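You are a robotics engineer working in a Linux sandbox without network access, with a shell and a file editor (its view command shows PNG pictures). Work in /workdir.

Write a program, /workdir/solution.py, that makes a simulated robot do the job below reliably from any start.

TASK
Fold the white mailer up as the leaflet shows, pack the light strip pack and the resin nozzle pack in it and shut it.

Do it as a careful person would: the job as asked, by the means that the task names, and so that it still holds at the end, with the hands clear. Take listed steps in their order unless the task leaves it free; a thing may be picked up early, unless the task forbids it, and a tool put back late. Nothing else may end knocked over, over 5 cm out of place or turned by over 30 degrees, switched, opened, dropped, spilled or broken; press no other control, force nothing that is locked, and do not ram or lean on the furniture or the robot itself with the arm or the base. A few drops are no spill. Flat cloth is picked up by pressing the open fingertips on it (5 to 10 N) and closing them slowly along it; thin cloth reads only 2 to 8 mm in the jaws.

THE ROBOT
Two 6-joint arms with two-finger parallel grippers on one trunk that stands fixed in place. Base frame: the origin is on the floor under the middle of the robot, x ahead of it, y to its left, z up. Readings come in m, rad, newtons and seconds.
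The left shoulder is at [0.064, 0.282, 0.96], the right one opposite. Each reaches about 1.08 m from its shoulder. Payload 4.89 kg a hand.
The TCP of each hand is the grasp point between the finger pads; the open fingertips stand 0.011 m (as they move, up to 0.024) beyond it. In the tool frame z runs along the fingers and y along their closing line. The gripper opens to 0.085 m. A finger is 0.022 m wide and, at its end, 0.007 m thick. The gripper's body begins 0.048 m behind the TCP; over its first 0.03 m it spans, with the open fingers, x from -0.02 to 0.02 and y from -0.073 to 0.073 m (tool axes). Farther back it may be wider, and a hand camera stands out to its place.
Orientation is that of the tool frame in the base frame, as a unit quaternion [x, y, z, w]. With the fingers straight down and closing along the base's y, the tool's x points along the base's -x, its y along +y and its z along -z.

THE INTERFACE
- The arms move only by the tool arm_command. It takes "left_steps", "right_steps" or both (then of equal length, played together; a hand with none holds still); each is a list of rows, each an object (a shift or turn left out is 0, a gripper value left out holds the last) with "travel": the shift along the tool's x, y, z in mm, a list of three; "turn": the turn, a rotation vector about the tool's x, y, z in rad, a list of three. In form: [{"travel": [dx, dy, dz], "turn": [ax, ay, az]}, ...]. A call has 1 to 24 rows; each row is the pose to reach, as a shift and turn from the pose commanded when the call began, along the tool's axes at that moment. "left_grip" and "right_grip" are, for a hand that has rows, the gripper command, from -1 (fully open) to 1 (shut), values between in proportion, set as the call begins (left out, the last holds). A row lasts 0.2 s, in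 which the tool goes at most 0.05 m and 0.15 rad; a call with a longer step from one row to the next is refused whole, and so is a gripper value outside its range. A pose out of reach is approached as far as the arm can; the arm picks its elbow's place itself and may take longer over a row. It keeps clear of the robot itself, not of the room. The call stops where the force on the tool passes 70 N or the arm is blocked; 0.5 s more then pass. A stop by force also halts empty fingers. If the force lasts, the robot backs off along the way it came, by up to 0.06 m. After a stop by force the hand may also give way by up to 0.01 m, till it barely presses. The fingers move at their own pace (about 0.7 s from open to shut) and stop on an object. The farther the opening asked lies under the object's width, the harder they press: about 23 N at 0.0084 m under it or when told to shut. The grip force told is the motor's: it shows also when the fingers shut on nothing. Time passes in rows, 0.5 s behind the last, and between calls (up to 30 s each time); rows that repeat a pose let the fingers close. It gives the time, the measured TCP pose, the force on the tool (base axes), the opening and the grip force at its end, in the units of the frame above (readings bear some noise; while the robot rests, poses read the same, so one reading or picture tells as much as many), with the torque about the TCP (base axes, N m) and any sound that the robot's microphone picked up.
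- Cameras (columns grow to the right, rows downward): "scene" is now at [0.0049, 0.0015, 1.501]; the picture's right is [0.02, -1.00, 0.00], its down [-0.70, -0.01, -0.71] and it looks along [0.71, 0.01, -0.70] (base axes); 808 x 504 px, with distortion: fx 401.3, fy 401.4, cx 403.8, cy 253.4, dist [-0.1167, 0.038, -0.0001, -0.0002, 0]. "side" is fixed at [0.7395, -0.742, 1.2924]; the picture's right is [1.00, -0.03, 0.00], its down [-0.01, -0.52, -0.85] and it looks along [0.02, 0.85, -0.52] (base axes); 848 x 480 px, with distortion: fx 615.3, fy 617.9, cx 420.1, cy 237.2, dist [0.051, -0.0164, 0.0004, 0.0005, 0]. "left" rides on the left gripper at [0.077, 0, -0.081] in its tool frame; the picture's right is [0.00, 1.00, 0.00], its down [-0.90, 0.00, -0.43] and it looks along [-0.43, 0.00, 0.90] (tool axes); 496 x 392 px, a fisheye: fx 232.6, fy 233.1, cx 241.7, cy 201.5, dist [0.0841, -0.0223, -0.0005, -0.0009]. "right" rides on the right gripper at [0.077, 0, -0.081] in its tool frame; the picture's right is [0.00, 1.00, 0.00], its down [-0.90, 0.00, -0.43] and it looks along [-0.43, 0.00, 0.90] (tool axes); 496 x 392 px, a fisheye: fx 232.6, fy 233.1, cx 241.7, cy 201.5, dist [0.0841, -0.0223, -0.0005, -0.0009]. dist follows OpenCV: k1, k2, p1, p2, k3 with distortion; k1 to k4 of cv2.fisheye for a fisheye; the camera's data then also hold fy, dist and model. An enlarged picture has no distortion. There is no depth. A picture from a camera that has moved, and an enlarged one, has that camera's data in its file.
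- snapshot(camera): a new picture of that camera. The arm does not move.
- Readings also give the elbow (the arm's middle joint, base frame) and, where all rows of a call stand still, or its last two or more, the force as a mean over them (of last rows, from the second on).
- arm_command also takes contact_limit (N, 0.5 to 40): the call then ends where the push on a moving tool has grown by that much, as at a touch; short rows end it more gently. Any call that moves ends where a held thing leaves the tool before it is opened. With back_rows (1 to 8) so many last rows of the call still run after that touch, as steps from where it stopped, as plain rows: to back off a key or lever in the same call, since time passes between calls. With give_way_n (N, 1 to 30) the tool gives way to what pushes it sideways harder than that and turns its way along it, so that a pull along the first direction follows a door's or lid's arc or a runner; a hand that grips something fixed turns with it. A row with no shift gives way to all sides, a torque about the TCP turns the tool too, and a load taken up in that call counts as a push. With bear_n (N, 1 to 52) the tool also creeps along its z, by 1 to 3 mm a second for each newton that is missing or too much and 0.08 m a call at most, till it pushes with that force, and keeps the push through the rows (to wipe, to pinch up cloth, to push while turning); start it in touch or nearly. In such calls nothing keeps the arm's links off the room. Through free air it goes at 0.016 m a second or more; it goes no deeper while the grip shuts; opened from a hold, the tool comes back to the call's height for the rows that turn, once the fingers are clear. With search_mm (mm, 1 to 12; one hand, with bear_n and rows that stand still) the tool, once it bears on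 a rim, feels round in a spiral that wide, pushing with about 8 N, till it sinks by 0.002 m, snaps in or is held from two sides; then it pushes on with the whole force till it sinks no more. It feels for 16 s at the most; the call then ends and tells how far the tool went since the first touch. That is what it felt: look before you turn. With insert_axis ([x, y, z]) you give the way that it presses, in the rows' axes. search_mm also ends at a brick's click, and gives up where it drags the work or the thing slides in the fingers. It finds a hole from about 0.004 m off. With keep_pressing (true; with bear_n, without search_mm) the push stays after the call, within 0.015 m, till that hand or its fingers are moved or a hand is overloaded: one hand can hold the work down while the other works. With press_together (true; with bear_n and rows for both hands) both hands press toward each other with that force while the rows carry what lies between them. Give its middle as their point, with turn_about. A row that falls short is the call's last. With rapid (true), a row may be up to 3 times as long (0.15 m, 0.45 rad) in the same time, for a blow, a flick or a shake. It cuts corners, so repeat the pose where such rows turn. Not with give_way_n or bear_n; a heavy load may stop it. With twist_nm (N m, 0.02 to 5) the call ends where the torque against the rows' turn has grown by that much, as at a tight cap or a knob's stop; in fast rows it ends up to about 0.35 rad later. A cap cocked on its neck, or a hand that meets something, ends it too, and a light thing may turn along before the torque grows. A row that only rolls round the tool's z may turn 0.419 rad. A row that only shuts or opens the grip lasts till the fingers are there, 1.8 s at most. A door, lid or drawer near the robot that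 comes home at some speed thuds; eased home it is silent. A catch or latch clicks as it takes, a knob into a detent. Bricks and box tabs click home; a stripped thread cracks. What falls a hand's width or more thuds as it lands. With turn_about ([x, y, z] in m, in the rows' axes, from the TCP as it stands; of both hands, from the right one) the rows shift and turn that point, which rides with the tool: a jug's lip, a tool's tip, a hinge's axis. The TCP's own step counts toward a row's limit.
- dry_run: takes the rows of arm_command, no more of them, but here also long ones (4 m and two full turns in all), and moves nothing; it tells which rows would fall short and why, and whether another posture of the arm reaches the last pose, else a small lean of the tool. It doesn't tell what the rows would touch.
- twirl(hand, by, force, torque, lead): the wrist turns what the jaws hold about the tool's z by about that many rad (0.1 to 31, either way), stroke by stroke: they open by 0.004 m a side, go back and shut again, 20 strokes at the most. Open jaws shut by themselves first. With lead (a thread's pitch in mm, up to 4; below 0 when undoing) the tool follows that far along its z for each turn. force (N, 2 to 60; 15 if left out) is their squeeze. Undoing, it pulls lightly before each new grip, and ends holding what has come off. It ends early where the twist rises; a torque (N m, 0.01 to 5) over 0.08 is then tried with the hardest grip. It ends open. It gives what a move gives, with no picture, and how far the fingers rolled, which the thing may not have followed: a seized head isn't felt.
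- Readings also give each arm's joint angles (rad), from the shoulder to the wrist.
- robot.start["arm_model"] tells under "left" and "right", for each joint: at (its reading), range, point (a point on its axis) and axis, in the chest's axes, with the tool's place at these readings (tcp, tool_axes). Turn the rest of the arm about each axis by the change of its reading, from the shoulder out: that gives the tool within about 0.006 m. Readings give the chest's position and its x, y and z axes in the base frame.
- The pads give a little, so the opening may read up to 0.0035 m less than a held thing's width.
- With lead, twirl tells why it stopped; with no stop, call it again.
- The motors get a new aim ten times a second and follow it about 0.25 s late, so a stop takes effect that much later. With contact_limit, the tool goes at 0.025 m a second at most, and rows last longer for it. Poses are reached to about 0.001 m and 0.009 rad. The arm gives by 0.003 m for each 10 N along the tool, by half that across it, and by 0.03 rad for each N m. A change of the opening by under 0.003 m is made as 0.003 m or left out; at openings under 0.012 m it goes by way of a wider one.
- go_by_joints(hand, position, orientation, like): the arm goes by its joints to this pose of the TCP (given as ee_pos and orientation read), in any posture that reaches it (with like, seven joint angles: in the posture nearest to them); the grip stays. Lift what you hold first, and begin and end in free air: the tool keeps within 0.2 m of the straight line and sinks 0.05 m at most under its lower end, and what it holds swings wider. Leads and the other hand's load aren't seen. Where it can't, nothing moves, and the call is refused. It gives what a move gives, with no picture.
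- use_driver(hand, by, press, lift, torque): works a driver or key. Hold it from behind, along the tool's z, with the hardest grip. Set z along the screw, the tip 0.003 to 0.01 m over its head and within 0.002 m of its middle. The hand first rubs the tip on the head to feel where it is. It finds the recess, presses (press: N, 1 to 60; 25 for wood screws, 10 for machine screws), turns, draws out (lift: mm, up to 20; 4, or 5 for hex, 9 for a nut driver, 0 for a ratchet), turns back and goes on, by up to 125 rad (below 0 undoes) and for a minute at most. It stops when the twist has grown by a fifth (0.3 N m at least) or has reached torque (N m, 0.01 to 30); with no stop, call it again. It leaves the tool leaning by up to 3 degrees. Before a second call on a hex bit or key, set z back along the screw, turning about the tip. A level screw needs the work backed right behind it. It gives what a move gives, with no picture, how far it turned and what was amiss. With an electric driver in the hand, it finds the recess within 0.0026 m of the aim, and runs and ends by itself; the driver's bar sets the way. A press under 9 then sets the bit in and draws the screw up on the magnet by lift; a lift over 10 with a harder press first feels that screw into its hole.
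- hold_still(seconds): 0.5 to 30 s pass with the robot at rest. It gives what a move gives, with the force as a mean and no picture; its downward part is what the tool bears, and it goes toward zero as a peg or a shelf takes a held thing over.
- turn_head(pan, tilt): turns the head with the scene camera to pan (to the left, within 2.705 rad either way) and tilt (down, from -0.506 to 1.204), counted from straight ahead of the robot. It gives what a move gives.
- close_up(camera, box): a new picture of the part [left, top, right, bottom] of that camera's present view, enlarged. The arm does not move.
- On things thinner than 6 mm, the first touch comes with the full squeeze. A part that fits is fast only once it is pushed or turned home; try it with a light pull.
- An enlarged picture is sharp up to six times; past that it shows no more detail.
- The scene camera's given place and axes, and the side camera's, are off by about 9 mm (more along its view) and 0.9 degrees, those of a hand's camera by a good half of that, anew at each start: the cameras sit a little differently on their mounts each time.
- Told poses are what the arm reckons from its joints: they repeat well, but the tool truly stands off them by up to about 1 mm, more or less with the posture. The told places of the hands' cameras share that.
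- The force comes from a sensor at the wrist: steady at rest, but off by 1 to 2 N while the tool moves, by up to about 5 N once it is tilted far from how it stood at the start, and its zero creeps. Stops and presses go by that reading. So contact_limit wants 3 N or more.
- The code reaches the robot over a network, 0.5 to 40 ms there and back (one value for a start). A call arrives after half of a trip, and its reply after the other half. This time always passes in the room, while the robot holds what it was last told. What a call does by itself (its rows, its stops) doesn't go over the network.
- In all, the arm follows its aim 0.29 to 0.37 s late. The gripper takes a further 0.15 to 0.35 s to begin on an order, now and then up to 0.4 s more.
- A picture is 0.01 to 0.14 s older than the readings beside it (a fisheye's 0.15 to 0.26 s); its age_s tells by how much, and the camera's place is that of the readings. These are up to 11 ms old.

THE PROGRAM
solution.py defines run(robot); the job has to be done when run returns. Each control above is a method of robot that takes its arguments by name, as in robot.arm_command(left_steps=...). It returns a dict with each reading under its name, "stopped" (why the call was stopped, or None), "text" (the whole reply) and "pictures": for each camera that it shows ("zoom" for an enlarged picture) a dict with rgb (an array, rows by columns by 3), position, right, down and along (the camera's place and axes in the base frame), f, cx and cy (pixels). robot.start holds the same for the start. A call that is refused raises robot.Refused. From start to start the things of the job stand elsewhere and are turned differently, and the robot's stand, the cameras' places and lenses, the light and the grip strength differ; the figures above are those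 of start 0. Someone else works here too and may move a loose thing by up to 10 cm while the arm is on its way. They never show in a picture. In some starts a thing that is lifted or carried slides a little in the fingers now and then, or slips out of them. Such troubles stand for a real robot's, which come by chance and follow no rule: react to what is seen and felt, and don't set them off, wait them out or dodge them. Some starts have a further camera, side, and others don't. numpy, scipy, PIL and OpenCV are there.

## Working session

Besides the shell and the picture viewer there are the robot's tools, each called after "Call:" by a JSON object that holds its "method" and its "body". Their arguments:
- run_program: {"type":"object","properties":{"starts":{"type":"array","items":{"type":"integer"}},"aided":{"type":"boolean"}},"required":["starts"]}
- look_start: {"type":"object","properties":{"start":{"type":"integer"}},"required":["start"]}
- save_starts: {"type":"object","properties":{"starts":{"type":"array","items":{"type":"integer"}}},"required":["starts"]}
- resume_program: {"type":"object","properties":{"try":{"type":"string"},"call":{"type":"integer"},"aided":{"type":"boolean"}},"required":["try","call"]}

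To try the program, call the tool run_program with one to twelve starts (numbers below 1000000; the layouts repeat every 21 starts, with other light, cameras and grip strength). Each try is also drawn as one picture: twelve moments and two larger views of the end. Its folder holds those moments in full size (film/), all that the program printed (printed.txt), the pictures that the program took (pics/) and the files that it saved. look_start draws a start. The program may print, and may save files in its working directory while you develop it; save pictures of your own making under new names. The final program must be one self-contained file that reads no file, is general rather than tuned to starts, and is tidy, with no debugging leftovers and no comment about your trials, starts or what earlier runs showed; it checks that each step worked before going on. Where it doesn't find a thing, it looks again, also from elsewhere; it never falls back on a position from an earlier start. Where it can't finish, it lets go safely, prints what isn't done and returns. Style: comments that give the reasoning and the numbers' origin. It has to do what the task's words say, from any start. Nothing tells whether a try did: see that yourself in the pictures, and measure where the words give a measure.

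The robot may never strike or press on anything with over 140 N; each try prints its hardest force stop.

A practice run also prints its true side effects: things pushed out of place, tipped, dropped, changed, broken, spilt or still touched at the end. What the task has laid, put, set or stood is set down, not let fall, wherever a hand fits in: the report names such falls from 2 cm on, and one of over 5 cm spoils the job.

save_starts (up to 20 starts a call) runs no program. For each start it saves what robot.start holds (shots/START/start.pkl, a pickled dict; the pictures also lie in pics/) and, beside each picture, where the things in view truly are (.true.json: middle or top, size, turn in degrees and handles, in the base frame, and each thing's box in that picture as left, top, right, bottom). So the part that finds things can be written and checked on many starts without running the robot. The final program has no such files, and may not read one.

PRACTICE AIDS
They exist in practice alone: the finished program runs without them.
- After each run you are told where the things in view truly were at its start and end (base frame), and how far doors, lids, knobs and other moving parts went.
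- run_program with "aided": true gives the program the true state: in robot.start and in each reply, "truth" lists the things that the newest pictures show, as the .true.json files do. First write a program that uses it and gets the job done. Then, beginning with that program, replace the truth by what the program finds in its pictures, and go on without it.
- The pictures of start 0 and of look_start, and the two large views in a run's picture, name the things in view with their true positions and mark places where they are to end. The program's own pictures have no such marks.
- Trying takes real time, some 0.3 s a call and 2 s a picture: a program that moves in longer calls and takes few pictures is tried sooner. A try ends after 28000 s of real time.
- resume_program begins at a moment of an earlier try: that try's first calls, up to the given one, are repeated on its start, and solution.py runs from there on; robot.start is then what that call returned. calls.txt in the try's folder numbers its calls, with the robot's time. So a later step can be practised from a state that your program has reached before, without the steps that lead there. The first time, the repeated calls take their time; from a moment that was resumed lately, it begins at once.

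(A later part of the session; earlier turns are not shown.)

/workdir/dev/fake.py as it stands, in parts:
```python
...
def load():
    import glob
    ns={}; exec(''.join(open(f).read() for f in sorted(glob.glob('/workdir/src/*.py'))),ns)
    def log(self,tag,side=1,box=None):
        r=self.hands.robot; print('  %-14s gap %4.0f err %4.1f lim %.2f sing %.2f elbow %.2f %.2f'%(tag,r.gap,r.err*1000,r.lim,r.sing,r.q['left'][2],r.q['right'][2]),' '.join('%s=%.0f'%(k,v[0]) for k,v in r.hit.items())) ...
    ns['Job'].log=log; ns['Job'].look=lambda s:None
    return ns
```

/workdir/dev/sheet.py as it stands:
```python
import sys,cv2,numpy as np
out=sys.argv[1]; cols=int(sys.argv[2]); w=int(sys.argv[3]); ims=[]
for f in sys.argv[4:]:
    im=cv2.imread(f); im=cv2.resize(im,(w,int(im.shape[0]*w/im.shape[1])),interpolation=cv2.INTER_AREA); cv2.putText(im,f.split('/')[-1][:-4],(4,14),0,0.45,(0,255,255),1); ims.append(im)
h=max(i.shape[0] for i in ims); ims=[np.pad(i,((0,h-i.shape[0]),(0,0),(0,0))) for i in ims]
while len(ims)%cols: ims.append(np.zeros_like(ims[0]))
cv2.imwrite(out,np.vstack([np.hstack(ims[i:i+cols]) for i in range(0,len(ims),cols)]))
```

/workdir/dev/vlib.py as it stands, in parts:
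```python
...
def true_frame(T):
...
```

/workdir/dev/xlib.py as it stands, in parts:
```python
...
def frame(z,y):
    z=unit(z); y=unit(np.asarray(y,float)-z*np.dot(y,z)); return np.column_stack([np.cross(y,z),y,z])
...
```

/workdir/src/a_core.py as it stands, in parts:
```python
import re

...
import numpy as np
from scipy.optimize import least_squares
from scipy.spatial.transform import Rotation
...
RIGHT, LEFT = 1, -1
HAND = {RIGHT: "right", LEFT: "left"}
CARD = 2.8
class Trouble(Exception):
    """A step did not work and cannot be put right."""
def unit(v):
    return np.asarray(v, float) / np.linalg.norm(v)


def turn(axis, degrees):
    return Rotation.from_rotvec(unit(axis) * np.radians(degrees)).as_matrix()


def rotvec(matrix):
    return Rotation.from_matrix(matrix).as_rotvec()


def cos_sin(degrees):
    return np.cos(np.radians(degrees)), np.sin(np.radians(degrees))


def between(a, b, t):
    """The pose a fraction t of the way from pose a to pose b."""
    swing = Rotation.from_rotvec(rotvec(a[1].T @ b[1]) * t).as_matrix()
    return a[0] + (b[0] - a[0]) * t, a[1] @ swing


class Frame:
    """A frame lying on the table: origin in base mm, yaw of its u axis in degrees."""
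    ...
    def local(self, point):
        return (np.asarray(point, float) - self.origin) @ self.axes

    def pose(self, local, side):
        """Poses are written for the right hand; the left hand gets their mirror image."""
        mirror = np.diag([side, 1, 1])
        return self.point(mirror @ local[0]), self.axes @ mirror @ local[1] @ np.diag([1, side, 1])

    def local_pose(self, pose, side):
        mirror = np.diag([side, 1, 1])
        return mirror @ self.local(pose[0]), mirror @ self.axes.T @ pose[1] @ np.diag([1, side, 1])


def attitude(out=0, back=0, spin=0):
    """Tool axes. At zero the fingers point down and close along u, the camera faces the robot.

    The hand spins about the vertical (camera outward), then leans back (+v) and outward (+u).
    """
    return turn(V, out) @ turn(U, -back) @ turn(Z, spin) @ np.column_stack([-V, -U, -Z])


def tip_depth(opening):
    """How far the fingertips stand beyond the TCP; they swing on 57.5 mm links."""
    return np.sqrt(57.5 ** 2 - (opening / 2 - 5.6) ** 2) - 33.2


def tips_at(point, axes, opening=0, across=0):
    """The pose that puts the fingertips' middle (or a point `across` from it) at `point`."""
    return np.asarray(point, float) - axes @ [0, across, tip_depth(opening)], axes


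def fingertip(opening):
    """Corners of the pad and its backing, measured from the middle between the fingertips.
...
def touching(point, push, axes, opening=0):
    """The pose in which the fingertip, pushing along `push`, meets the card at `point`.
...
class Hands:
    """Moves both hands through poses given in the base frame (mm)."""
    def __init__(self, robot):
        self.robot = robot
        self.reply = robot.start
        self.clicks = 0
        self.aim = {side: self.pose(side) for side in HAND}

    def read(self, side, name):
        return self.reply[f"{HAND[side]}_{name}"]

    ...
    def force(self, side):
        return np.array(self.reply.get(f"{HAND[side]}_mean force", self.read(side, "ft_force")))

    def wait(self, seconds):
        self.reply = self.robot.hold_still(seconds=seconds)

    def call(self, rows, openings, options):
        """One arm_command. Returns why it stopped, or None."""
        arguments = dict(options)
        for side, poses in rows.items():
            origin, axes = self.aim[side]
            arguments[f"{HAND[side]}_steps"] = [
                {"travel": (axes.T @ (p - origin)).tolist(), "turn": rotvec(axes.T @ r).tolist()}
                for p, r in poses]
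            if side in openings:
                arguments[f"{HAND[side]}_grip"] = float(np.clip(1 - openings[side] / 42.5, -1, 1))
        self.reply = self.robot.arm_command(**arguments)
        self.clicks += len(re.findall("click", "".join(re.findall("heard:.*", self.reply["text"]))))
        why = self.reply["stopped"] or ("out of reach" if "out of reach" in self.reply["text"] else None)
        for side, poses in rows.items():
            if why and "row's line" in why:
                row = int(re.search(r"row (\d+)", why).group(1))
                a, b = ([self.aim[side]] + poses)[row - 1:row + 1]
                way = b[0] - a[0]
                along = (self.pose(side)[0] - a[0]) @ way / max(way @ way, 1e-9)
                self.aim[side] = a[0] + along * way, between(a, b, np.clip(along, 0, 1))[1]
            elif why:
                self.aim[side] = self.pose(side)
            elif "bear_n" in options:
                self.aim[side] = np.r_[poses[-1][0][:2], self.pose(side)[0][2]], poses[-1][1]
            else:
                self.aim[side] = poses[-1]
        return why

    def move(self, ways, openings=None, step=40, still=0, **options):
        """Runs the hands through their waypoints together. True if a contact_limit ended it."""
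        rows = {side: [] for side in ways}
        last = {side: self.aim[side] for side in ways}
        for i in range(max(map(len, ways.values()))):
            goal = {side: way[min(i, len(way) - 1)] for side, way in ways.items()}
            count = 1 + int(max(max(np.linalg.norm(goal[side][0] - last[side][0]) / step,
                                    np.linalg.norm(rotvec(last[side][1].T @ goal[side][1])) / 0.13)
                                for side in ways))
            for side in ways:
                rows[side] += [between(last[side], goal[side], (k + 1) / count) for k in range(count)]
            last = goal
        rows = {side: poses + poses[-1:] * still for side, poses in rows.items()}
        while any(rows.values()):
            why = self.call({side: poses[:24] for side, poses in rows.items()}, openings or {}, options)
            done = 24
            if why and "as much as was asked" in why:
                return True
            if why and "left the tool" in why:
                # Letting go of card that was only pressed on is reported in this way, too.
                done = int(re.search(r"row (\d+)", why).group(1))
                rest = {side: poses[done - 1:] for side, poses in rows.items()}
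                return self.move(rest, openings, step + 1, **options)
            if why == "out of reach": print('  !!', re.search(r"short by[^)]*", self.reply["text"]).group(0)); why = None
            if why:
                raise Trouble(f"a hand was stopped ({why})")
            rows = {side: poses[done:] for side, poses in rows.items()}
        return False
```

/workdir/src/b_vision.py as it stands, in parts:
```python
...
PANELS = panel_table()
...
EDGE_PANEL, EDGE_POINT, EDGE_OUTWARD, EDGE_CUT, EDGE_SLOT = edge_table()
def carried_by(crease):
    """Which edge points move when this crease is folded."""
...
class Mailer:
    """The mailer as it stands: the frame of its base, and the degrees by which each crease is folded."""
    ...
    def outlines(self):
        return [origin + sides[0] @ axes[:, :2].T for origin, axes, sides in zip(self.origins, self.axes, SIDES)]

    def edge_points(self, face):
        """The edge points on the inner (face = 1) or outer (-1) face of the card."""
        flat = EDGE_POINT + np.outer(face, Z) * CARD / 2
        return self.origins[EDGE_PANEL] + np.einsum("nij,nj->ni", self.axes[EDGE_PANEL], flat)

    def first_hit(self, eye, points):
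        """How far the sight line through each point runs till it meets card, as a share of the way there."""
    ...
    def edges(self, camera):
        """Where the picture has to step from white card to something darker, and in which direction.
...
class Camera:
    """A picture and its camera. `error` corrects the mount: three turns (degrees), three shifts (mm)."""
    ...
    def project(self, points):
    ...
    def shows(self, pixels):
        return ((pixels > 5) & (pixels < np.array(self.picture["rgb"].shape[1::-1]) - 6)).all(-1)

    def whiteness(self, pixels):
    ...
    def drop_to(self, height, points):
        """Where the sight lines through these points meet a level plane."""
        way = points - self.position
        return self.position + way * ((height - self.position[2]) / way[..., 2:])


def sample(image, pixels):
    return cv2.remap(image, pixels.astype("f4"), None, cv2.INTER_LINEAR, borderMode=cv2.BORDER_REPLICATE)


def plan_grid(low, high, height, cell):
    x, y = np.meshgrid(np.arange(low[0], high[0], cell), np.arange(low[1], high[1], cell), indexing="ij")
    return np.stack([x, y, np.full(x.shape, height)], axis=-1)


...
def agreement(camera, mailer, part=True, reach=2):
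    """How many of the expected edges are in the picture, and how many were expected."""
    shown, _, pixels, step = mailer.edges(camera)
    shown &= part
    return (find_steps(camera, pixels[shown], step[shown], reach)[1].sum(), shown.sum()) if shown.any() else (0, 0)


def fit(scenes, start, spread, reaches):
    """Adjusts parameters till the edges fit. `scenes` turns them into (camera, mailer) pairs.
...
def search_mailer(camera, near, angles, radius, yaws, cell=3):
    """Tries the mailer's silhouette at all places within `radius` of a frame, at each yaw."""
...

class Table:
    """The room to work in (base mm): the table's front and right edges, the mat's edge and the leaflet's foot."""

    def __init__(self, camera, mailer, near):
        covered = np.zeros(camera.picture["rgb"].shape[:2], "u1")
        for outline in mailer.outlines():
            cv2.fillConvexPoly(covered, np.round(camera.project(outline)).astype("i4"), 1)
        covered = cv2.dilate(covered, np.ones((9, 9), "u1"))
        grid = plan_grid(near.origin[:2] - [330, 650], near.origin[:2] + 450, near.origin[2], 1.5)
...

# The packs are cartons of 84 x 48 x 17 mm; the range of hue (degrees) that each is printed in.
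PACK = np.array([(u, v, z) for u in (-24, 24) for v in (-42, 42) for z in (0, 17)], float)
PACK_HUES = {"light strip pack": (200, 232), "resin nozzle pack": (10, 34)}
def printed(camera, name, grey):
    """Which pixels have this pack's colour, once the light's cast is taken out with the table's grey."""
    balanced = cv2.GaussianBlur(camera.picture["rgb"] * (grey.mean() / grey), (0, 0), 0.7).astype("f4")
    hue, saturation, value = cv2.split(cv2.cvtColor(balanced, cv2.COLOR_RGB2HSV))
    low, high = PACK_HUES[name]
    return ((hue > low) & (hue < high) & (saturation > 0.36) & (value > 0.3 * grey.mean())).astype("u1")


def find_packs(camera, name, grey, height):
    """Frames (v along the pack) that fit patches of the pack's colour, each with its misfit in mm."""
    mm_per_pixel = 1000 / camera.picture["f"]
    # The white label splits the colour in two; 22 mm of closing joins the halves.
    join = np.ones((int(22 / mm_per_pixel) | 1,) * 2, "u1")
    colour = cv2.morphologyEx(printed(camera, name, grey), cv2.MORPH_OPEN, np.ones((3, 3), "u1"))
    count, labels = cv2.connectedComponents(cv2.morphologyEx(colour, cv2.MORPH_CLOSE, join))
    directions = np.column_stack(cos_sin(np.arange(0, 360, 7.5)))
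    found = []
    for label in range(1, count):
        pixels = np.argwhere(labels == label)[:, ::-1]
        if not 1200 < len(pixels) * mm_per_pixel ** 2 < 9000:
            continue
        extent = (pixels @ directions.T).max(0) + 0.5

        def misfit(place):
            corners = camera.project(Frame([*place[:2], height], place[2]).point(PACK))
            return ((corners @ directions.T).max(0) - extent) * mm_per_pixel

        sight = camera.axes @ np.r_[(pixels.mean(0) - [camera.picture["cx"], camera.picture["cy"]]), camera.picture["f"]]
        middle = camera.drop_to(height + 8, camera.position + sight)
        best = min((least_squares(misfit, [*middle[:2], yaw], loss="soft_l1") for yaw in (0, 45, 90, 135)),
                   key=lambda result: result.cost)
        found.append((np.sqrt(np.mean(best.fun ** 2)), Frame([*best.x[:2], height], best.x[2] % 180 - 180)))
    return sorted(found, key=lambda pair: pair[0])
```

```bash
cd /workdir; cat > /tmp/cal.py <<'E'
exec(open('/workdir/dev/vlib.py').read())
for s in (1,4,8,9,11,14):
    d=pickle.load(open(f'/workdir/runs/037_start{s}/cal.pkl','rb')); f=true_frame(d['truth'])
    cam=Camera(d['scene'],np.zeros(6))
    g=search_mailer(cam,f,{},60,np.arange(f.yaw-10,f.yaw+11,5))
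    h=search_mailer(Camera(d['views'][1],np.zeros(6)),g,{},40,np.arange(g.yaw-6,g.yaw+7,2))
    e0=np.r_[0,0,0,(h.origin-g.origin)@cam.axes]
    def scenes(x):
        m=Mailer(Frame(x[:3],x[3]),{})
        return [(Camera(p,x[4:10]),m) for p in d['views']]+[(Camera(d['zoom'],x[10:]),m)]
    t0=time.time()
    x=fit(scenes,np.r_[h.origin,h.yaw,np.zeros(6),e0],[10,10,10,3]+[.5]*3+[4]*3+[.9]*3+[12]*3,(14,14,8,5,3,2,2))
    fr=Frame(x[:3],x[3]); t=Table(Camera(d['scene'],x[10:]),Mailer(fr,{}),fr)
    print(s,(fr.origin-f.origin),round(fr.yaw-f.yaw,2),x[4:],'table',t.front,t.left,t.right,t.back,round(time.time()-t0,1),[tuple(int(v) for v in agreement(*p)) for p in scenes(x)])
E
python3 /tmp/cal.py
```

```text
1 [0.33 0.52 2.02] 0.45 [ 0.14 -0.12 -0.4   2.58 -0.82  0.98  0.2  -0.18 -0.02  6.07 -0.52 -8.97] table 640.2826363865684 135.6566566738427 -537.8433433261573 1097.7826363865684 0.3 [(435, 473), (424, 475), (412, 473), (482, 490)]
4 [-0.11 -0.81  4.49] 0.46 [-0.39  0.01 -0.12  0.98  4.95  2.68 -0.23 -0.14 -0.81  7.78  3.77 -0.5 ] table 590.046131860934 286.3567533302545 -354.1432466697455 1044.546131860934 0.3 [(415, 457), (420, 475), (434, 477), (482, 490)]
8 [0.03 0.84 1.69] 0.2 [ 0.13  0.14  0.18  4.73  1.02  1.05 -0.09 -0.18 -1.09 -5.54 -5.99 -1.91] table 592.6885125797447 289.0721536021762 -394.9278463978238 1009.6885125797447 0.3 [(410, 455), (409, 492), (463, 485), (444, 451)]
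9 [0.01 1.14 1.59] -0.36 [ -0.16  -0.2    0.73   2.29   1.57   2.43  -0.7    0.62  -0.73  -8.07 -13.39   5.24] table 591.0012873827432 292.24968714828503 -391.75031285171497 1042.5012873827432 0.3 [(391, 476), (367, 475), (388, 485), (418, 480)]
11 [-0.4  -0.96 -3.32] -0.28 [ 0.63 -0.17  0.95  6.46 -1.63 -1.95  0.46  0.39  0.83 10.58  1.43  2.5 ] table 691.598731524946 284.5446609599992 -144.4553390400008 1143.0987315249458 0.3 [(442, 475), (402, 491), (415, 478), (414, 421)]
14 [-0.47  0.73  1.95] -0.34 [ -0.48   0.01  -0.01  -3.98  -0.73  -0.88   0.11  -0.56  -0.63 -10.39  -7.35  -8.27] table 639.0256311366389 237.2338066405175 -448.2661933594825 1090.5256311366388 0.3 [(404, 458), (444, 481), (416, 475), (468, 474)]
```

```bash
cd /workdir; cat >> /tmp/cal.py <<'E'
    cam=Camera(d['scene'],x[10:]); grid=plan_grid(fr.origin[:2]-[330,650],fr.origin[:2]+450,fr.origin[2],1.5)
    im=sample(cam.picture['rgb'],cam.project(grid))[::-1,::-1,::-1]
    cv2.imwrite(f'/tmp/plan{s}.png',np.clip(im*1.5,0,255).astype('u1'))
E
python3 /tmp/cal.py >/dev/null; python3 dev/sheet.py /tmp/o.png 2 640 /tmp/plan11.png /tmp/plan4.png /tmp/plan9.png /tmp/plan14.png
```

```text
(no output)
```

View /tmp/o.png

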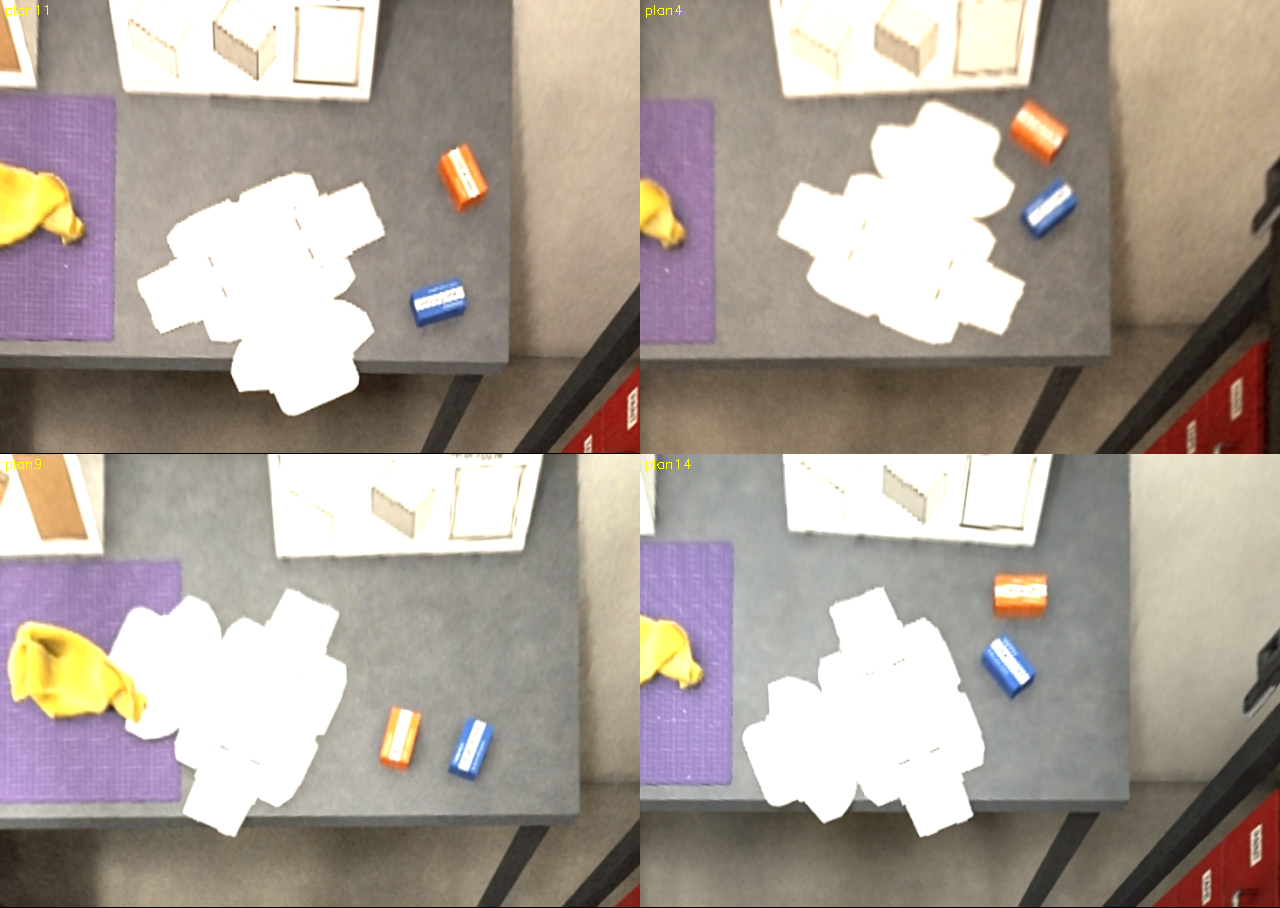

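```bash
cd /workdir; cp -r src /tmp/src_old; python3 - <<'E'
import re
p='src/a_core.py'; s=open(p).read()
s=s.replace('''        self.clicks = 0
''','''        self.clicks = 0
        self.carrying = False
''')
s=s.replace('''            origin, axes = self.aim[side]
            arguments[f"{HAND[side]}_steps"] = [
                {"travel": (axes.T @ (p - origin)).tolist(), "turn": rotvec(axes.T @ r).tolist()}
                for p, r in poses]
''','''            origin, axes = self.aim[side]
            # While a hand bears down, the robot finds the height by itself.
            free = [1, 1, "bear_n" not in options]
            arguments[f"{HAND[side]}_steps"] = [
                {"travel": (axes.T @ ((p - origin) * free)).tolist(), "turn": rotvec(axes.T @ r).tolist()}
                for p, r in poses]
''')
s=s.replace('''            if why and "left the tool" in why:
''','''            if why and "left the tool" in why and not self.carrying:
''')
s=s.replace('''            if why == "out of reach": print('  !!', re.search(r"short by[^)]*", self.reply["text"]).group(0)); why = None
''','')
s=s.replace('''def between(a, b, t):''','''def wrap(degrees, period=360):
    return (degrees + period / 2) % period - period / 2


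def between(a, b, t):''')
s=s.replace('''    def pose(self, local, side):
''','''    def near(self, other, mm, degrees):
        return np.linalg.norm((self.origin - other.origin)[:2]) < mm and abs(wrap(self.yaw - other.yaw)) < degrees

    def pose(self, local, side):
''')
open(p,'w').write(s)

p='src/b_vision.py'; s=open(p).read()
s=s.replace('''        return ((pixels > 5) & (pixels < np.array(self.picture["rgb"].shape[1::-1]) - 6)).all(-1)
''','''        inside = ((pixels > 5) & (pixels < np.array(self.picture["rgb"].shape[1::-1]) - 6)).all(-1)
        if "hands" in self.picture:
            inside &= sample(self.picture["hands"], np.atleast_3d(pixels.T).T).reshape(inside.shape) == 0
        return inside
''')
a=s.index('class Table:'); b=s.index('# The packs are cartons')
s=s[:a]+'''def table_grey(camera, blank):
    """The table's colour in this camera, taken 15 mm outside the flat blank's edges."""
    points = blank.edge_points(0 * EDGE_PANEL) + 15 * EDGE_OUTWARD @ blank.axes[0].T
    pixels = camera.project(points)
    bare = np.isinf(blank.first_hit(camera.position, points)) & camera.shows(pixels)
    return np.median(sample(camera.picture["rgb"], pixels[None, bare])[0], axis=0) + 1.0


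class Table:
    """The room to work in (base mm): the table's front and right edges, the mat's edge and the leaflet's foot."""

    def __init__(self, camera, near):
        blank = Mailer(near, {})
        covered = np.zeros(camera.picture["rgb"].shape[:2], "u1")
        for outline in blank.outlines():
            cv2.fillConvexPoly(covered, np.round(camera.project(outline)).astype("i4"), 1)
        covered = cv2.dilate(covered, np.ones((9, 9), "u1"))
        grid = plan_grid(near.origin[:2] - [330, 750], near.origin[:2] + 450, near.origin[2], 1.5)
        x, y, pixels = grid[:, 0, 0], grid[0, :, 1], camera.project(grid)
        seen = camera.shows(pixels) & (sample(covered, pixels) == 0)
        colours = cv2.GaussianBlur(sample(camera.picture["rgb"], pixels).astype("f4") + 1, (5, 1), 0)
        red, green, blue = np.moveaxis(np.log(colours / table_grey(camera, blank)), 2, 0)

        purple = (seen & (blue - green > 0.25) & (red > green)).sum(0) > 60
        self.left = y[purple].min() if purple.any() else y[-1]
        band = (y < self.left - 15) & (y > self.left - 500)

        # The top is lighter than the table's front face: coming toward the robot, that is the first long step.
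        plain = seen & (np.abs(blue - red) < 0.3)
        light = (red + green + blue) / 3
        step = np.clip(light[4:] - light[:-4], 0, 0.4) * (plain[4:] & plain[:-4])
        votes = step[:, band].mean(1) * (x[2:-2] < near.origin[0] + 60)
        if votes.max() < 0.04:
            raise Trouble("the table's front edge is not in view")
        last = np.flatnonzero(votes > 0.6 * votes.max())[-1]
        self.front = x[max(last - 5, 0) + votes[max(last - 5, 0):last + 1].argmax() + 2]

        # To the right of the blank, the first step that runs along the whole table is its end.
        step = (np.abs(red[:, 8:] - red[:, :-8]) * (seen[:, 8:] & seen[:, :-8]))[np.abs(x - self.front - 220) < 160]
        votes = np.median(step, axis=0) * (y[4:-4] < near.origin[1] - 150)
        self.right = y[np.flatnonzero(votes >= 0.6 * votes.max())[-1] + 2]

        white = (seen & (light > 0.45))[:, band].mean(1) > 0.22
        self.back = x[white & (x > self.front + 300)].min(initial=x[-1])


'''+s[b:]
s=s.replace('''    mm_per_pixel = 1000 / camera.picture["f"]
''','''    mm_per_pixel = 0.9 * (height - camera.position[2]) / camera.axes[2, 2] / camera.picture["f"]
''')
s=s.replace("Frame([*best.x[:2], height], best.x[2] % 180 - 180)","Frame([*best.x[:2], height], best.x[2])")
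s+='''

class Eyes:
    """Takes the pictures, and keeps what is known of how the two cameras in use sit on their mounts."""

    def __init__(self, hands):
        self.hands = hands
        self.errors = {"scene": np.zeros(6), "right": np.zeros(6)}
        self.greys = {}
        self.wide = hands.robot.start["pictures"]["scene"]

    def shot(self, name):
        picture = self.hands.robot.snapshot(camera=name)["pictures"][name]
        if name == "scene":
            self.wide = picture
        return Camera(picture, self.errors[name])

    def zoom(self, points):
        """An enlarged scene picture of these points, with the parts marked that the hands hide."""
        pixels = Camera(self.wide, self.errors["scene"]).project(points)
        size = np.array(self.wide["rgb"].shape[1::-1])
        # 14 pixels of margin are 35 mm on the table; enlarging past six times shows nothing more.
        half = size / 2 * np.clip(((np.ptp(pixels, axis=0) + 28) / size).max(), 1 / 6, 1)
        middle = np.clip((pixels.min(0) + pixels.max(0)) / 2, half, size - half)
        box = [int(edge) for edge in np.r_[middle - half, middle + half]]
        picture = self.hands.robot.close_up(camera="scene", box=box)["pictures"]["zoom"]
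        camera = Camera(picture, self.errors["scene"])
        picture["hands"] = np.zeros(picture["rgb"].shape[:2], "u1")
        for side in HAND:
            point, axes = self.hands.pose(side)
            span = self.hands.opening(side) / 2 + 13
            for near, far, x, y in ((24, -20, 12, span), (-20, -100, 22, 70), (-100, -300, 50, 50)):
                corners = [(i * x, j * y, z) for i in (1, -1) for j in (1, -1) for z in (near, far)]
                hull = cv2.convexHull(camera.project(point + corners @ axes.T).clip(-3000, 3000).astype("i4"))
                cv2.fillConvexPoly(picture["hands"], hull, 255)
        return camera


def track(camera, box, folds, creases):
    """Fits the mailer's place and folds, beginning with the last ones. `creases` may have moved far.

    Returns both, and the share of the expected edges that the picture bears out.
    """
    def refine(box, folds, names, spread, reaches):
        def state(x):
            return Frame([*x[:2], box.origin[2]], x[2]), {**folds, **dict(zip(names, x[3:]))}

        start = [*box.origin[:2], box.yaw, *(folds[name] for name in names)]
        return state(fit(lambda x: [(camera, Mailer(*state(x)))], start, spread + [1.5] * len(names), reaches))

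    box, folds = refine(box, folds, [], [6, 6, 3], (16, 12, 8, 4))
    for crease in creases:
        def score(angle):
            found, expected = agreement(camera, Mailer(box, {**folds, crease: angle}), carried_by(crease), 3)
            return found - 0.4 * expected - 0.03 * abs(angle - folds[crease])

        folds = {**folds, crease: max(np.arange(-40, 131, 2.0), key=score)}
    box, folds = refine(box, folds, list(folds), [2, 2, 1], (8, 6, 4, 3, 2))
    found, expected = agreement(camera, Mailer(box, folds))
    return box, folds, found / max(expected, 60)
'''
open(p,'w').write(s)
E
cat > src/c_bench.py <<'E'


# ------------------------------------------------------------------------------------------------
# Looking, holding and shifting

SHOULDER = {RIGHT: np.array([60, -420, 0]), LEFT: np.array([60, 420, 0])}
SQUARE = Frame([0, 0, 0], -90)
# No point of the flat blank lies farther than 230 mm from this one.
BLANK_MIDDLE = np.array([0, 46, 0])


def from_shoulder(side, point):
    return (point - SHOULDER[side]) * [1, 1, 0]


class Bench:
    """What is known of the scene, and the plain moves. These are given in the mailer's frame,
    with u counting toward the side of the hand that moves."""

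    def __init__(self, robot):
        self.hands = Hands(robot)
        self.eyes = Eyes(self.hands)
        self.box = SQUARE
        self.folds = dict.fromkeys(list(PANELS)[1:], 0.0)
        self.table = None

    # ---- moving

    def go(self, side, *poses, opening=None, **options):
        way = [self.box.pose(pose, side) for pose in poses] or [self.hands.aim[side]]
        return self.hands.move({side: way}, None if opening is None else {side: opening}, **options)

    def here(self, side, shift=(0, 0, 0)):
        point, axes = self.box.local_pose(self.hands.aim[side], side)
        return point + shift, axes

    def bear(self, side, force, *poses, **options):
        down = self.hands.aim[side][1].T @ -Z
        self.go(side, *poses, bear_n=force, insert_axis=down.tolist(), **options)

    def travel(self, side, pose, opening, height=200):
        """Up, across and down again."""
        start = self.here(side)
        way = [(np.array([p[0], p[1], max(p[2], height)]), r) for p, r in (start, pose)]
        if start[0][2] < height - 1:
            self.go(side, way[0])
        # The wrist cannot turn through its back: a wide turn goes by way of the camera facing the robot.
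        if np.linalg.norm(rotvec(start[1].T @ pose[1])) > np.radians(120):
            ahead = self.box.local_pose(SQUARE.pose((0 * Z, attitude()), side), side)[1]
            way.insert(1, ((way[0][0] + way[1][0]) / 2, ahead))
        self.go(side, *way[1:], pose, opening=opening, still=1)

    def open_jaws(self, side, opening):
        """Opens a hand that was under load, and takes where it then stands as its aim."""
        self.go(side, opening=opening, still=4)
        self.hands.aim[side] = self.hands.pose(side)

    def park(self, *sides):
        """Beside the work and out of the scene camera's view, above all that stands on the table."""
        self.hands.move({side: [SQUARE.pose((np.array([490, 540, 990]), attitude()), side)] for side in sides})

    def press(self, side, force):
        if not self.go(side, self.here(side, (0, 0, -18)), step=3, contact_limit=6):
            raise Trouble("the holding hand found nothing to press on")
        self.bear(side, force, still=8, keep_pressing=True)

    def hold(self, side, u, v, axes, opening, force, height=150):
        """Presses the card on the table with both fingertips, and keeps pressing."""
        self.travel(side, tips_at((u, v, 75), axes, opening), opening, height)
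        before = self.box
        self.look()
        if not self.box.near(before, 10, 5):
            raise Trouble("the mailer has been moved")
        self.go(side, tips_at((u, v, 12), axes, opening), step=20)
        self.press(side, force)

    def let_go(self, side, *shifts):
        self.go(side, self.here(side, (0, 0, 35)), step=10)
        self.hands.aim[side] = self.hands.pose(side)
        if shifts:
            self.go(side, *[self.here(side, shift) for shift in shifts])

    def withdraw(self):
        """From wherever they are, the hands put down what they hold, let go and back out."""
        if self.hands.carrying and self.hands.read(RIGHT, "grip_force") > 1:
            self.set_down()
        self.hands.carrying = False
        for side in HAND:
            self.hands.aim[side] = self.hands.pose(side)
            self.open_jaws(side, min(self.hands.opening(side) + 16, 85))
            point, axes = self.hands.aim[side]
            point = point - 70 * axes[:, 2] * (point[2] < 900)
            self.hands.move({side: [(point, axes), (np.r_[point[:2], max(point[2], 930)], axes)]}, step=20)
        self.park(*HAND)

    # ---- looking

    def look(self, *creases):
        """Finds the mailer anew, and the angles of creases that have been worked on."""
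        box = self.box
        for attempt in range(4):
            if attempt > 1:
                # It may have been shifted by 100 mm; the second search goes all the way round.
                yaws = self.box.yaw + (np.arange(-45, 46, 5) if attempt == 2 else np.arange(0, 360, 5))
                box = search_mailer(self.eyes.shot("scene"), self.box, self.folds, 75 * attempt, yaws)
            camera = self.eyes.zoom(np.vstack(Mailer(box, self.folds).outlines()))
            box, folds, share = track(camera, box, self.folds, list(self.folds) if attempt % 2 else creases)
            self.seen(camera, creases, box, folds, share)  #dev
            if share > 0.55:
                self.box, self.folds = box, folds
                return
        raise Trouble("the mailer is not to be seen")

    def find_blank(self):
        """A first, rough place for the blank: on a table of the usual height, where the head looks or beside it."""
        pan, tilt = self.hands.reply["head pan, tilt"]
        for aside in (0, 0.4, -0.4):
            if aside:
                self.hands.robot.turn_head(pan=pan + aside, tilt=tilt)
            camera = self.eyes.shot("scene")
            centre = camera.drop_to(730, camera.position + camera.axes[:, 2])
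            box = search_mailer(camera, Frame(centre, 0), {}, 350, range(0, 360, 5))
            self.box, _, share = track(self.eyes.zoom(np.vstack(Mailer(box, {}).outlines())), box, {}, [])
            if share > 0.5:
                return
        raise Trouble("the flat mailer is not to be seen")

    def calibrate(self, height_known):
        """Fits the blank's place and both cameras' mounts to three views of the hand's camera and one of the head's.

        The hand's views lie far apart and are turned against each other, so that an error of
        its mount shows as a disagreement between them, not as a shift of the blank.
        """
        middle = self.box.point(BLANK_MIDDLE)
        over = Frame([min(middle[0], 800), min(middle[1], 30), middle[2]], -90)
        first = self.eyes.zoom(np.vstack(Mailer(self.box, {}).outlines()))
        pictures = []
        for place, axes in (((130, -30, 170), attitude(out=20, back=-10, spin=80)),
                            ((-60, -30, 180), attitude(back=-10, spin=-80)), ((0, -90, 170), attitude(back=-15))):
            self.travel(RIGHT, self.box.local_pose(over.pose((np.array(place), axes), RIGHT), RIGHT), 85, 0)
            self.go(RIGHT, still=1)
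            pictures.append(self.eyes.shot("right").picture)
        self.park(RIGHT)
        before = self.box
        self.look()
        if not self.box.near(before, 3, 1):
            raise Trouble("the mailer has been moved")
        rough = search_mailer(Camera(pictures[-1], self.eyes.errors["right"]), self.box, {}, 45,
                              self.box.yaw + np.arange(-4, 5, 2), cell=2)
        scene_error = self.eyes.errors["scene"] + np.r_[0, 0, 0, (rough.origin - self.box.origin) @ first.axes]

        def scenes(x):
            blank = Mailer(Frame(x[:3], x[3]), {})
            return [(Camera(picture, x[4:10]), blank) for picture in pictures] + [(Camera(first.picture, x[10:]), blank)]

        spread = [10, 10, 0.3 if height_known else 15, 3] + [0.5] * 3 + [4] * 3 + [0.9] * 3 + [12] * 3
        x = fit(scenes, np.r_[rough.origin, rough.yaw, self.eyes.errors["right"], scene_error], spread,
                (14, 14, 8, 5, 3, 2, 2))
        self.calibrated(pictures, first, x, scenes)  #dev
        if any(found < 0.5 * expected for found, expected in (agreement(*pair) for pair in scenes(x))):
            raise Trouble("the cameras do not agree on the blank's place")
        self.box = Frame(x[:3], x[3])
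        self.eyes.errors = {"right": x[4:10], "scene": x[10:]}
        if not self.eyes.greys:
            self.eyes.greys = {"right": table_grey(*scenes(x)[2]), "scene": table_grey(*scenes(x)[3])}

    # ---- shifting the mailer

    def way_to(self, goal):
        """Frames 20 mm or 4 degrees apart. The blank turns where the table carries it and nothing is near."""
        start, end = self.box.point(BLANK_MIDDLE), goal.point(BLANK_MIDDLE)
        swing = wrap(goal.yaw - self.box.yaw)
        stops = [np.r_[start, self.box.yaw], np.r_[end, self.box.yaw + swing]]
        if abs(swing) > 8 and self.folds["front"] < 20:
            pivot = [min(self.table.front + 195, self.table.back - 245, 845), *end[1:]]
            stops[1:1] = [np.r_[pivot, self.box.yaw], np.r_[pivot, self.box.yaw + swing]]
        frames = []
        for a, b in zip(stops, stops[1:]):
            for stop in np.linspace(a, b, 2 + int(np.abs((b - a) / [20, 20, 20, 4]).max()))[1:]:
                frames.append(Frame(stop[:3] - turn(Z, stop[3]) @ BLANK_MIDDLE, stop[3]))
        return frames

    def drag(self, way):
        """Slides the mailer under two fingertips: rubber grips the card better than the card grips the table."""
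        side = LEFT if self.box.point(BLANK_MIDDLE)[1] > 60 else RIGHT
        if self.folds["front"] < 20:
            # Half of the wrist's turn falls on each side of straight ahead.
            v, opening, axes = BLANK_MIDDLE[1], 85, attitude(spin=side * wrap(-90 - self.box.yaw) / 2)
        else:
            v, opening, axes = -3, 50, attitude(back=-15)
        self.hold(side, 0, v, axes, opening, 14, height=110)
        pose = self.here(side)
        self.bear(side, 14, *[self.box.local_pose(frame.pose(pose, side), side) for frame in way], step=11, still=3)
        tips = self.hands.pose(side)[0][2] - tip_depth(self.hands.opening(side))
        height = tips - CARD if self.folds["front"] < 20 else self.box.origin[2]
        self.box = Frame(way[-1].origin, way[-1].yaw)
        self.let_go(side, (0, 0, 70))
        self.touched(height)  #dev
        return side, height

    def bring_to(self, x):
        """Squares the mailer to the table, with its base's middle at this x. Returns the table's height as felt."""
        # The side flap reaches 213 mm to the left, and has to stay off the mat.
        goal = Frame([x, min(0, self.table.left - 245), self.box.origin[2]], -90)
        height = None
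        for _ in range(5):
            self.look()
            off = goal.local(self.box.origin)
            if abs(off[0]) < 12 and abs(off[1]) < 3 and abs(wrap(self.box.yaw + 90)) < 1.2:
                return height
            way = self.way_to(goal)
            if self.clear_packs(way):
                continue
            side, height = self.drag(way)
            self.park(side)
        raise Trouble("the mailer does not follow the hand")

    # ---- handling the packs

    def find_pack(self, name):
        """The pack's frame, v along it. The head looks first, then the hand from above."""
        def on_table(pack):
            x, y, _ = pack.origin
            return self.table.front < x < self.table.back and self.table.right - 20 < y < self.table.left + 60

        height, grey = self.box.origin[2], self.eyes.greys["scene"]
        for _, rough in find_packs(self.eyes.shot("scene"), name, grey, height):
            if on_table(rough):
                for misfit, pack in find_packs(self.eyes.zoom(rough.point(PACK)), name, grey, height):
                    if misfit < 2.5 and pack.near(rough, 40, 360):
                        return pack
        for v in (60, 220):
            self.travel(RIGHT, tips_at((250, v, 170), attitude(back=-15)), 85)
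            pack = self.pack_under_hand(name, height)
            if pack and on_table(pack):
                return pack
        raise Trouble(f"the {name} is not to be seen")

    def pack_under_hand(self, name, height):
        self.go(RIGHT, still=1)
        camera = self.eyes.shot("right")
        found = find_packs(camera, name, self.eyes.greys["right"], height)
        self.pack_seen(camera, name, height, found)  #dev
        return found[0][1] if found and found[0][0] < 3 else None

    def over_pack(self, pack, z):
        """The pose with the fingertips z above the pack's underside.

        The hand leans 15 degrees along the pack, as it must in the box to clear the lid. An upright
        hand reaches 900 mm, and 4.7 mm more for each degree that it leans: far off it leans sideways, too.
        """
        outward = from_shoulder(RIGHT, pack.origin)
        across, along, _ = unit(outward) @ pack.axes
        lacking = np.linalg.norm(outward) - 875 - 4.7 * 15 * along
        out = -np.sign(across) * np.clip(lacking / 4.7 / max(abs(across), 0.3), 0, 10)
        return self.box.local_pose(pack.pose(tips_at((0, 3, z), attitude(out=out, back=-15), 48), RIGHT), RIGHT)

    def pick(self, name, pack):
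        outward = from_shoulder(RIGHT, pack.origin)
        yaw = np.degrees(np.arctan2(outward[1], outward[0])) - 90
        for _ in range(3):
            aimed = Frame(pack.origin, yaw + wrap(pack.yaw - yaw, 180))
            self.travel(RIGHT, self.over_pack(aimed, 65), 66, height=110)
            # The hand's own picture is the more exact, and shows whether the pack is still there.
            pack = self.pack_under_hand(name, aimed.origin[2])
            if pack is None:
                raise Trouble(f"the {name} is not where it was")
            pack = Frame(pack.origin, aimed.yaw + wrap(pack.yaw - aimed.yaw, 180))
            if pack.near(aimed, 12, 10):
                break
        else:
            raise Trouble(f"the {name} does not stay in its place")
        self.go(RIGHT, self.over_pack(pack, 28), step=15)
        if self.go(RIGHT, self.over_pack(pack, 9), step=4, contact_limit=7):
            raise Trouble(f"the fingers find no room beside the {name}")
        # 2 mm under the carton's width gives about 4 N: enough to carry it, too little to dent it.
        self.go(RIGHT, opening=46, still=6)
        self.log('grip %.1f %.1f' % (self.hands.opening(RIGHT), self.hands.read(RIGHT, 'grip_force')))  #dev
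        if self.hands.read(RIGHT, "grip_force") < 1.5:
            raise Trouble(f"the {name} is not in the jaws")
        self.hands.carrying = True
        self.carry(self.here(RIGHT, (0, 0, 24)), step=8)

    def carry(self, *poses, step=20):
        self.go(RIGHT, *poses, step=step)
        if self.hands.read(RIGHT, "grip_force") < 1:
            raise Trouble("the pack has slipped out of the jaws")

    def set_down(self):
        """Lowers the pack till it stands on something, and lets go. A touch high up has to be felt twice."""
        point, axes = self.here(RIGHT)
        lowest = np.r_[point[:2], 6 + tip_depth(48) * -axes[2, 2]], axes
        for _ in range(2):
            if not self.go(RIGHT, lowest, step=4, contact_limit=5) or self.here(RIGHT)[0][2] < lowest[0][2] + 8:
                break
        self.hands.carrying = False
        self.go(RIGHT, opening=54, still=4)
        self.go(RIGHT, (np.r_[point[:2], 110], axes), step=12)

    def clear_packs(self, way):
        """Moves a pack to the right that lies in the flat blank's way or under the working hands. True if it did."""
        if self.folds["front"] > 20:
            return False
        goal = way[-1]
        swept = cKDTree(np.vstack([frame.point(EDGE_POINT[EDGE_CUT]) for frame in way]))

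        def room(pack):
            """The side flap ends at u = 213 mm, and a hand that leans outward needs 25 mm more."""
            rim = pack.point(np.vstack([PACK[::2], PACK[::2] * [1, 0, 0]]))
            return min(swept.query(rim)[0].min() - 20, goal.local(rim)[:, 0].min() - 238)

        packs = {name: self.find_pack(name) for name in PACK_HUES}
        in_way = [name for name in packs if room(packs[name]) < 0]
        if not in_way:
            return False
        name = max(in_way, key=lambda name: goal.local(packs[name].origin)[0])
        pack, (other,) = packs.pop(name), packs.values()
        spots = [Frame(goal.point((u, v, 0)), -90) for u in range(280, 380, 10) for v in range(50, 300, 10)]
        spots = [spot for spot in spots if spot.origin[1] > self.table.right + 45 and room(spot) > 12
                 and not spot.near(other, 115, 360) and np.linalg.norm(from_shoulder(RIGHT, spot.origin)) < 900]
        if not spots:
            raise Trouble(f"there is no free place for the {name}")
        spot = min(spots, key=lambda spot: np.linalg.norm(spot.origin - pack.origin))
        self.pick(name, pack)
        self.carry(self.over_pack(spot, 33))
        self.set_down()
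        self.park(RIGHT)
        return True
E
sed -i 's/^from scipy.optimize import least_squares/from scipy.optimize import least_squares\nfrom scipy.spatial import cKDTree/' src/a_core.py
git mv 2>/dev/null; mv src/c_stages.py /tmp/c_stages_old.py
cat > src/d_job.py <<'E'


# ------------------------------------------------------------------------------------------------
# The job

# A crease springs back by about this many degrees from the farthest that it was bent.
SPRING_BACK = 60


class Job(Bench):
    def fold(self, crease, bend, top, least, limit):
        """Bends a crease to `top` degrees, and farther if it then rests at under `least`."""
        for _ in range(3):
            if self.folds[crease] >= least:
                return
            bend(top)
            self.folds[crease] = max(top - SPRING_BACK, top * 0.45)
            self.look(crease)
            top = min(top + least + 4 - self.folds[crease], limit)
        if self.folds[crease] < least - 5:
            raise Trouble(f"the {crease} does not stay folded")

    def to_edge(self):
        """With the base's middle 22 mm inside the table's edge, fingers get under the front wall and both flaps."""
        return self.bring_to(self.table.front + 22)

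    def reach_under(self, side, u, edge):
        """Brings the shut fingers under card that overhangs the table up to v = edge."""
        axes = attitude(out=30, back=-35)
        self.travel(side, touching(np.array([u, edge - 20, -24]), Z, axes), 0)
        self.go(side, touching(np.array([u, edge + 12, -24]), Z, axes), step=15)

    def hold_flap(self, side):
        self.hold(side, 182, 12, attitude(out=5, spin=90), 50, 28)
        self.look()

    # ---- leaflet, step 1

    def lay_out(self):
        self.park(*HAND)
        if self.table is None:
            self.find_blank()
            self.calibrate(height_known=False)
            self.table = Table(self.eyes.shot("scene"), self.box)
        height = self.to_edge()
        if height:
            self.box.origin[2] = height
        self.calibrate(height_known=bool(height))

    # ---- step 2

    def end_walls(self):
        self.to_edge()
        if self.folds["front"] < 80:
            if self.folds["back"] < 15:
                self.crease_back()
            self.press_base()
            self.fold("front", self.front_wall, 146, 80, 153)
        self.hold(LEFT, 182, 12, attitude(out=5, spin=90), 50, 30)
        self.let_go(RIGHT, (0, 0, 60), (100, 0, 100))
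        self.look()
        self.fold("back", self.back_wall, 145, 80, 151)
        self.let_go(LEFT, (30, 0, 100))

    def crease_back(self):
        self.hold(LEFT, 40, 90, attitude(out=10, spin=90), 24, 20)
        self.look()

        def under(angle):
            c, s = cos_sin(angle)
            return touching(np.array([35, 54 - 152 * c, 1.4 + 152 * s]), s * V + c * Z,
                            attitude(out=30, back=-35))

        self.reach_under(RIGHT, 35, -113)
        self.go(RIGHT, *[under(a) for a in np.linspace(0, 75, 12)], step=12, still=5)
        self.log('base up', RIGHT)  #dev
        self.go(RIGHT, *[under(a) for a in np.linspace(75, 20, 6)], step=20)
        self.go(RIGHT, self.here(RIGHT, (0, -45, 0)))
        self.let_go(LEFT, (80, 0, 140))
        self.folds["back"] = 31

    def press_base(self):
        arc = [tips_at((32, 54 - 42 * c + 11, 3 + 42 * s), attitude(), 60) for c, s in map(cos_sin, (60, 45, 30, 12))]
        self.travel(RIGHT, (arc[0][0] + 40 * Z, attitude()), 60, height=220)
        self.go(RIGHT, *arc, step=6)
        self.press(RIGHT, 28)
        self.look("back")

    def overbend(self, side, push, end, top):
        """Bends a wall on from 130 degrees until the fingertip, as measured, holds it at `top`."""
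        asked = 130
        for _ in range(5):
            point, axes = self.box.local_pose(self.hands.pose(side), side)
            corners = point + axes @ [0, 0, tip_depth(0)] + fingertip(0) @ axes.T
            outward, up = end * corners[:, 1] - 54, corners[:, 2] - 1.4
            reached = np.degrees(np.arctan2(up, outward) + 1.4 / np.hypot(up, outward)).max()
            if reached > top - 0.7 or np.linalg.norm(self.hands.force(side)) > 30:
                break
            way = np.linspace(asked, asked + (top - reached) * 1.2, 4)
            self.go(side, *map(push, way[1:]), step=3, still=3)
            asked = way[-1]
        self.log('over %.1f %.1f' % (asked, reached), side)  #dev
        self.hands.wait(12)
        self.go(side, *map(push, np.linspace(asked, 70, 14)), step=15)

    def front_wall(self, top):
        def push(angle):
            c, s = cos_sin(angle)
            return touching(np.array([35, -54 - 45 * c, 1.4 + 45 * s]), s * V + c * Z,
                            attitude(out=30, back=np.interp(angle, (30, 130), (-35, -15))))

        self.reach_under(LEFT, 35, -113)
        self.go(LEFT, *map(push, np.linspace(0, 130, 14)), step=8, still=2)
        self.overbend(LEFT, push, -1, top)
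        self.go(LEFT, self.here(LEFT, (20, -30, 30)), self.here(LEFT, (150, -30, 100)))

    def back_wall(self, top):
        def push(angle, u=50):
            c, s = cos_sin(angle)
            radius = np.interp(angle, (45, 85, 130), (180, 145, 70))
            return touching(np.array([u, 54 + radius * c, 1.4 + radius * s]), -s * V + c * Z,
                            attitude(out=np.interp(angle, (110, 145), (58, 35)),
                                     back=np.interp(angle, (30, 70, 100), (-10, 22, 10))))

        start = max(self.folds["back"] - 13, 14)
        self.travel(RIGHT, push(start, 150), 0)
        self.go(RIGHT, push(start), step=20)
        self.go(RIGHT, *[push(a) for a in np.linspace(start, 130, 20)], step=12, still=2)
        self.overbend(RIGHT, push, 1, top)
        self.go(RIGHT, self.here(RIGHT, (130, 0, 20)))

    # ---- step 3

    def ears(self, side):
        self.hold_flap(-side)
        for end, name in ((1, "back"), (-1, "front")):
            self.fold(f"{HAND[side]} {name} ear", lambda top: self.ear(side, end, top), 150, 65, 165)
        self.let_go(-side, (30, 0, 100))

    def ear(self, side, end, top):
        def push(angle):
            c, s = cos_sin(angle)
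            radius = np.interp(angle, (70, 110), (42, 36))
            if end < 0:
                axes = attitude(out=np.interp(angle, (0, 90, 140), (15, 25, 20)),
                                back=np.interp(angle, (0, 90, 140), (-15, -5, 5)))
            else:
                axes = attitude(out=np.interp(angle, (40, 90, 140), (45, 32, 20)),
                                back=np.interp(angle, (0, 40, 90, 140), (12, 8, -7, -17)))
            point, axes = touching(np.array([84.8 + radius * c, end * (54 - radius * s), 10]),
                                   -s * U - end * c * V, axes)
            lowest = (point + axes @ [0, 0, tip_depth(0)] + fingertip(0) @ axes.T)[:, 2].min()
            return point + Z * (6 - lowest), axes

        start = push(-48)
        self.travel(side, (start[0] + [50, 0, 30], start[1]), 0, height=130)
        self.go(side, start, step=20)
        self.go(side, *map(push, np.linspace(-48, 90, 10)), step=6)
        self.go(side, *map(push, np.linspace(90, top, 6)), step=5, still=3)
        self.hands.wait(5)
        self.go(side, *map(push, np.linspace(top, 60, 8)), step=8)
        self.go(side, self.here(side, (60, 0, 50)))

    # ---- steps 4 and 5

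    def side_wall(self, side):
        wall, top, inner = (f"{HAND[side]} {name}" for name in ("wall", "top", "inner"))
        first = self.folds[f"{HAND[-side]} wall"] < 45
        self.to_edge()
        self.hold(-side, 46, -3, attitude(out=11, spin=90), 24, 24)
        self.look()
        self.fold(wall, lambda angle: self.raise_side(side, angle), 93, 33, 100)
        if first:
            self.let_go(-side)
            self.hold_ears(-side)
            if self.folds["lid"] > -5:
                self.lid_back(side)
            self.look("back", "front", "lid")
        self.roll_side(side)
        self.latch(side)
        self.unclamp(side)
        if first:
            self.unclamp(-side)
        else:
            self.let_go(-side, (0, 0, 60), (130, 0, 120))
        self.folds.update({wall: 90, top: 90, inner: 90, f"{HAND[side]} front ear": 90, f"{HAND[side]} back ear": 90})
        self.look(wall, top, inner)
        if self.folds[wall] < 82 or self.folds[top] + self.folds[inner] < 165:
            raise Trouble(f"the {inner} wall has not locked")

    def raise_side(self, side, top):
        def push(angle):
            c, s = cos_sin(angle)
            return touching(np.array([88.2 + 90 * c, np.interp(angle, (20, 60), (-38, -25)), 1.4 + 90 * s]),
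                            -s * U + c * Z, attitude(out=30, back=-35))

        self.reach_under(side, 178, -50)
        self.go(side, *map(push, np.linspace(0, 50, 6)), step=10)
        self.go(side, *map(push, np.linspace(50, top, 6)), step=6, still=10)
        self.log('side up', side)  #dev
        self.go(side, *map(push, np.linspace(top, 33, 6)), step=15)
        self.go(side, self.here(side, (40, -50, 0)))

    def hold_ears(self, side):
        """Pinches the tips of both ears and presses them on the base: that squares both walls."""
        axes = attitude(back=-33)
        self.travel(side, tips_at((89, 8, 22), axes, 36), 36, height=130)
        self.go(side, tips_at((86, 8, 22), axes), opening=0, step=2, still=5)
        if self.hands.opening(side) < 1.5:
            raise Trouble("the ears are not in the jaws")
        self.go(side, self.here(side, (0, 0, -18)), step=2, contact_limit=15)
        self.bear(side, 32, still=12, keep_pressing=True)
        self.folds.update({name: 90 for name in ("front", "back", f"{HAND[side]} front ear", f"{HAND[side]} back ear")})
        self.log('ears down', side)  #dev

    def unclamp(self, side):
        self.open_jaws(side, 36)
        point = self.here(side)[0]
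        self.go(side, self.here(side, (0, 0, 25)), (np.r_[point[:2], 130], attitude(back=-15)), step=15)
        self.go(side, self.here(side, (110, 0, 20)))

    def lid_back(self, side):
        def push(angle):
            c, s = cos_sin(angle)
            return touching(np.array([50, 54 + 85 * c, 60.6 + 85 * s]), s * V - c * Z, attitude(out=25, back=-25))

        self.travel(side, push(108), 0, height=170)
        self.go(side, *map(push, np.linspace(108, 65, 6)), step=10, still=10)
        self.log('lid back', side)  #dev
        self.go(side, push(85), push(108), (push(108)[0] + [120, -30, 20], push(108)[1]))
        self.folds["lid"] = -10

    def roll_side(self, side):
        def push(angle):
            """`angle` counts on from the outer wall's 90 degrees through both top creases."""
            outer, roll = min(angle, 90), max(angle - 90, 0)
            place = np.array([88.2, 10, 1.4])
            for length, slope in ((58.9, outer), (7, outer + roll / 2),
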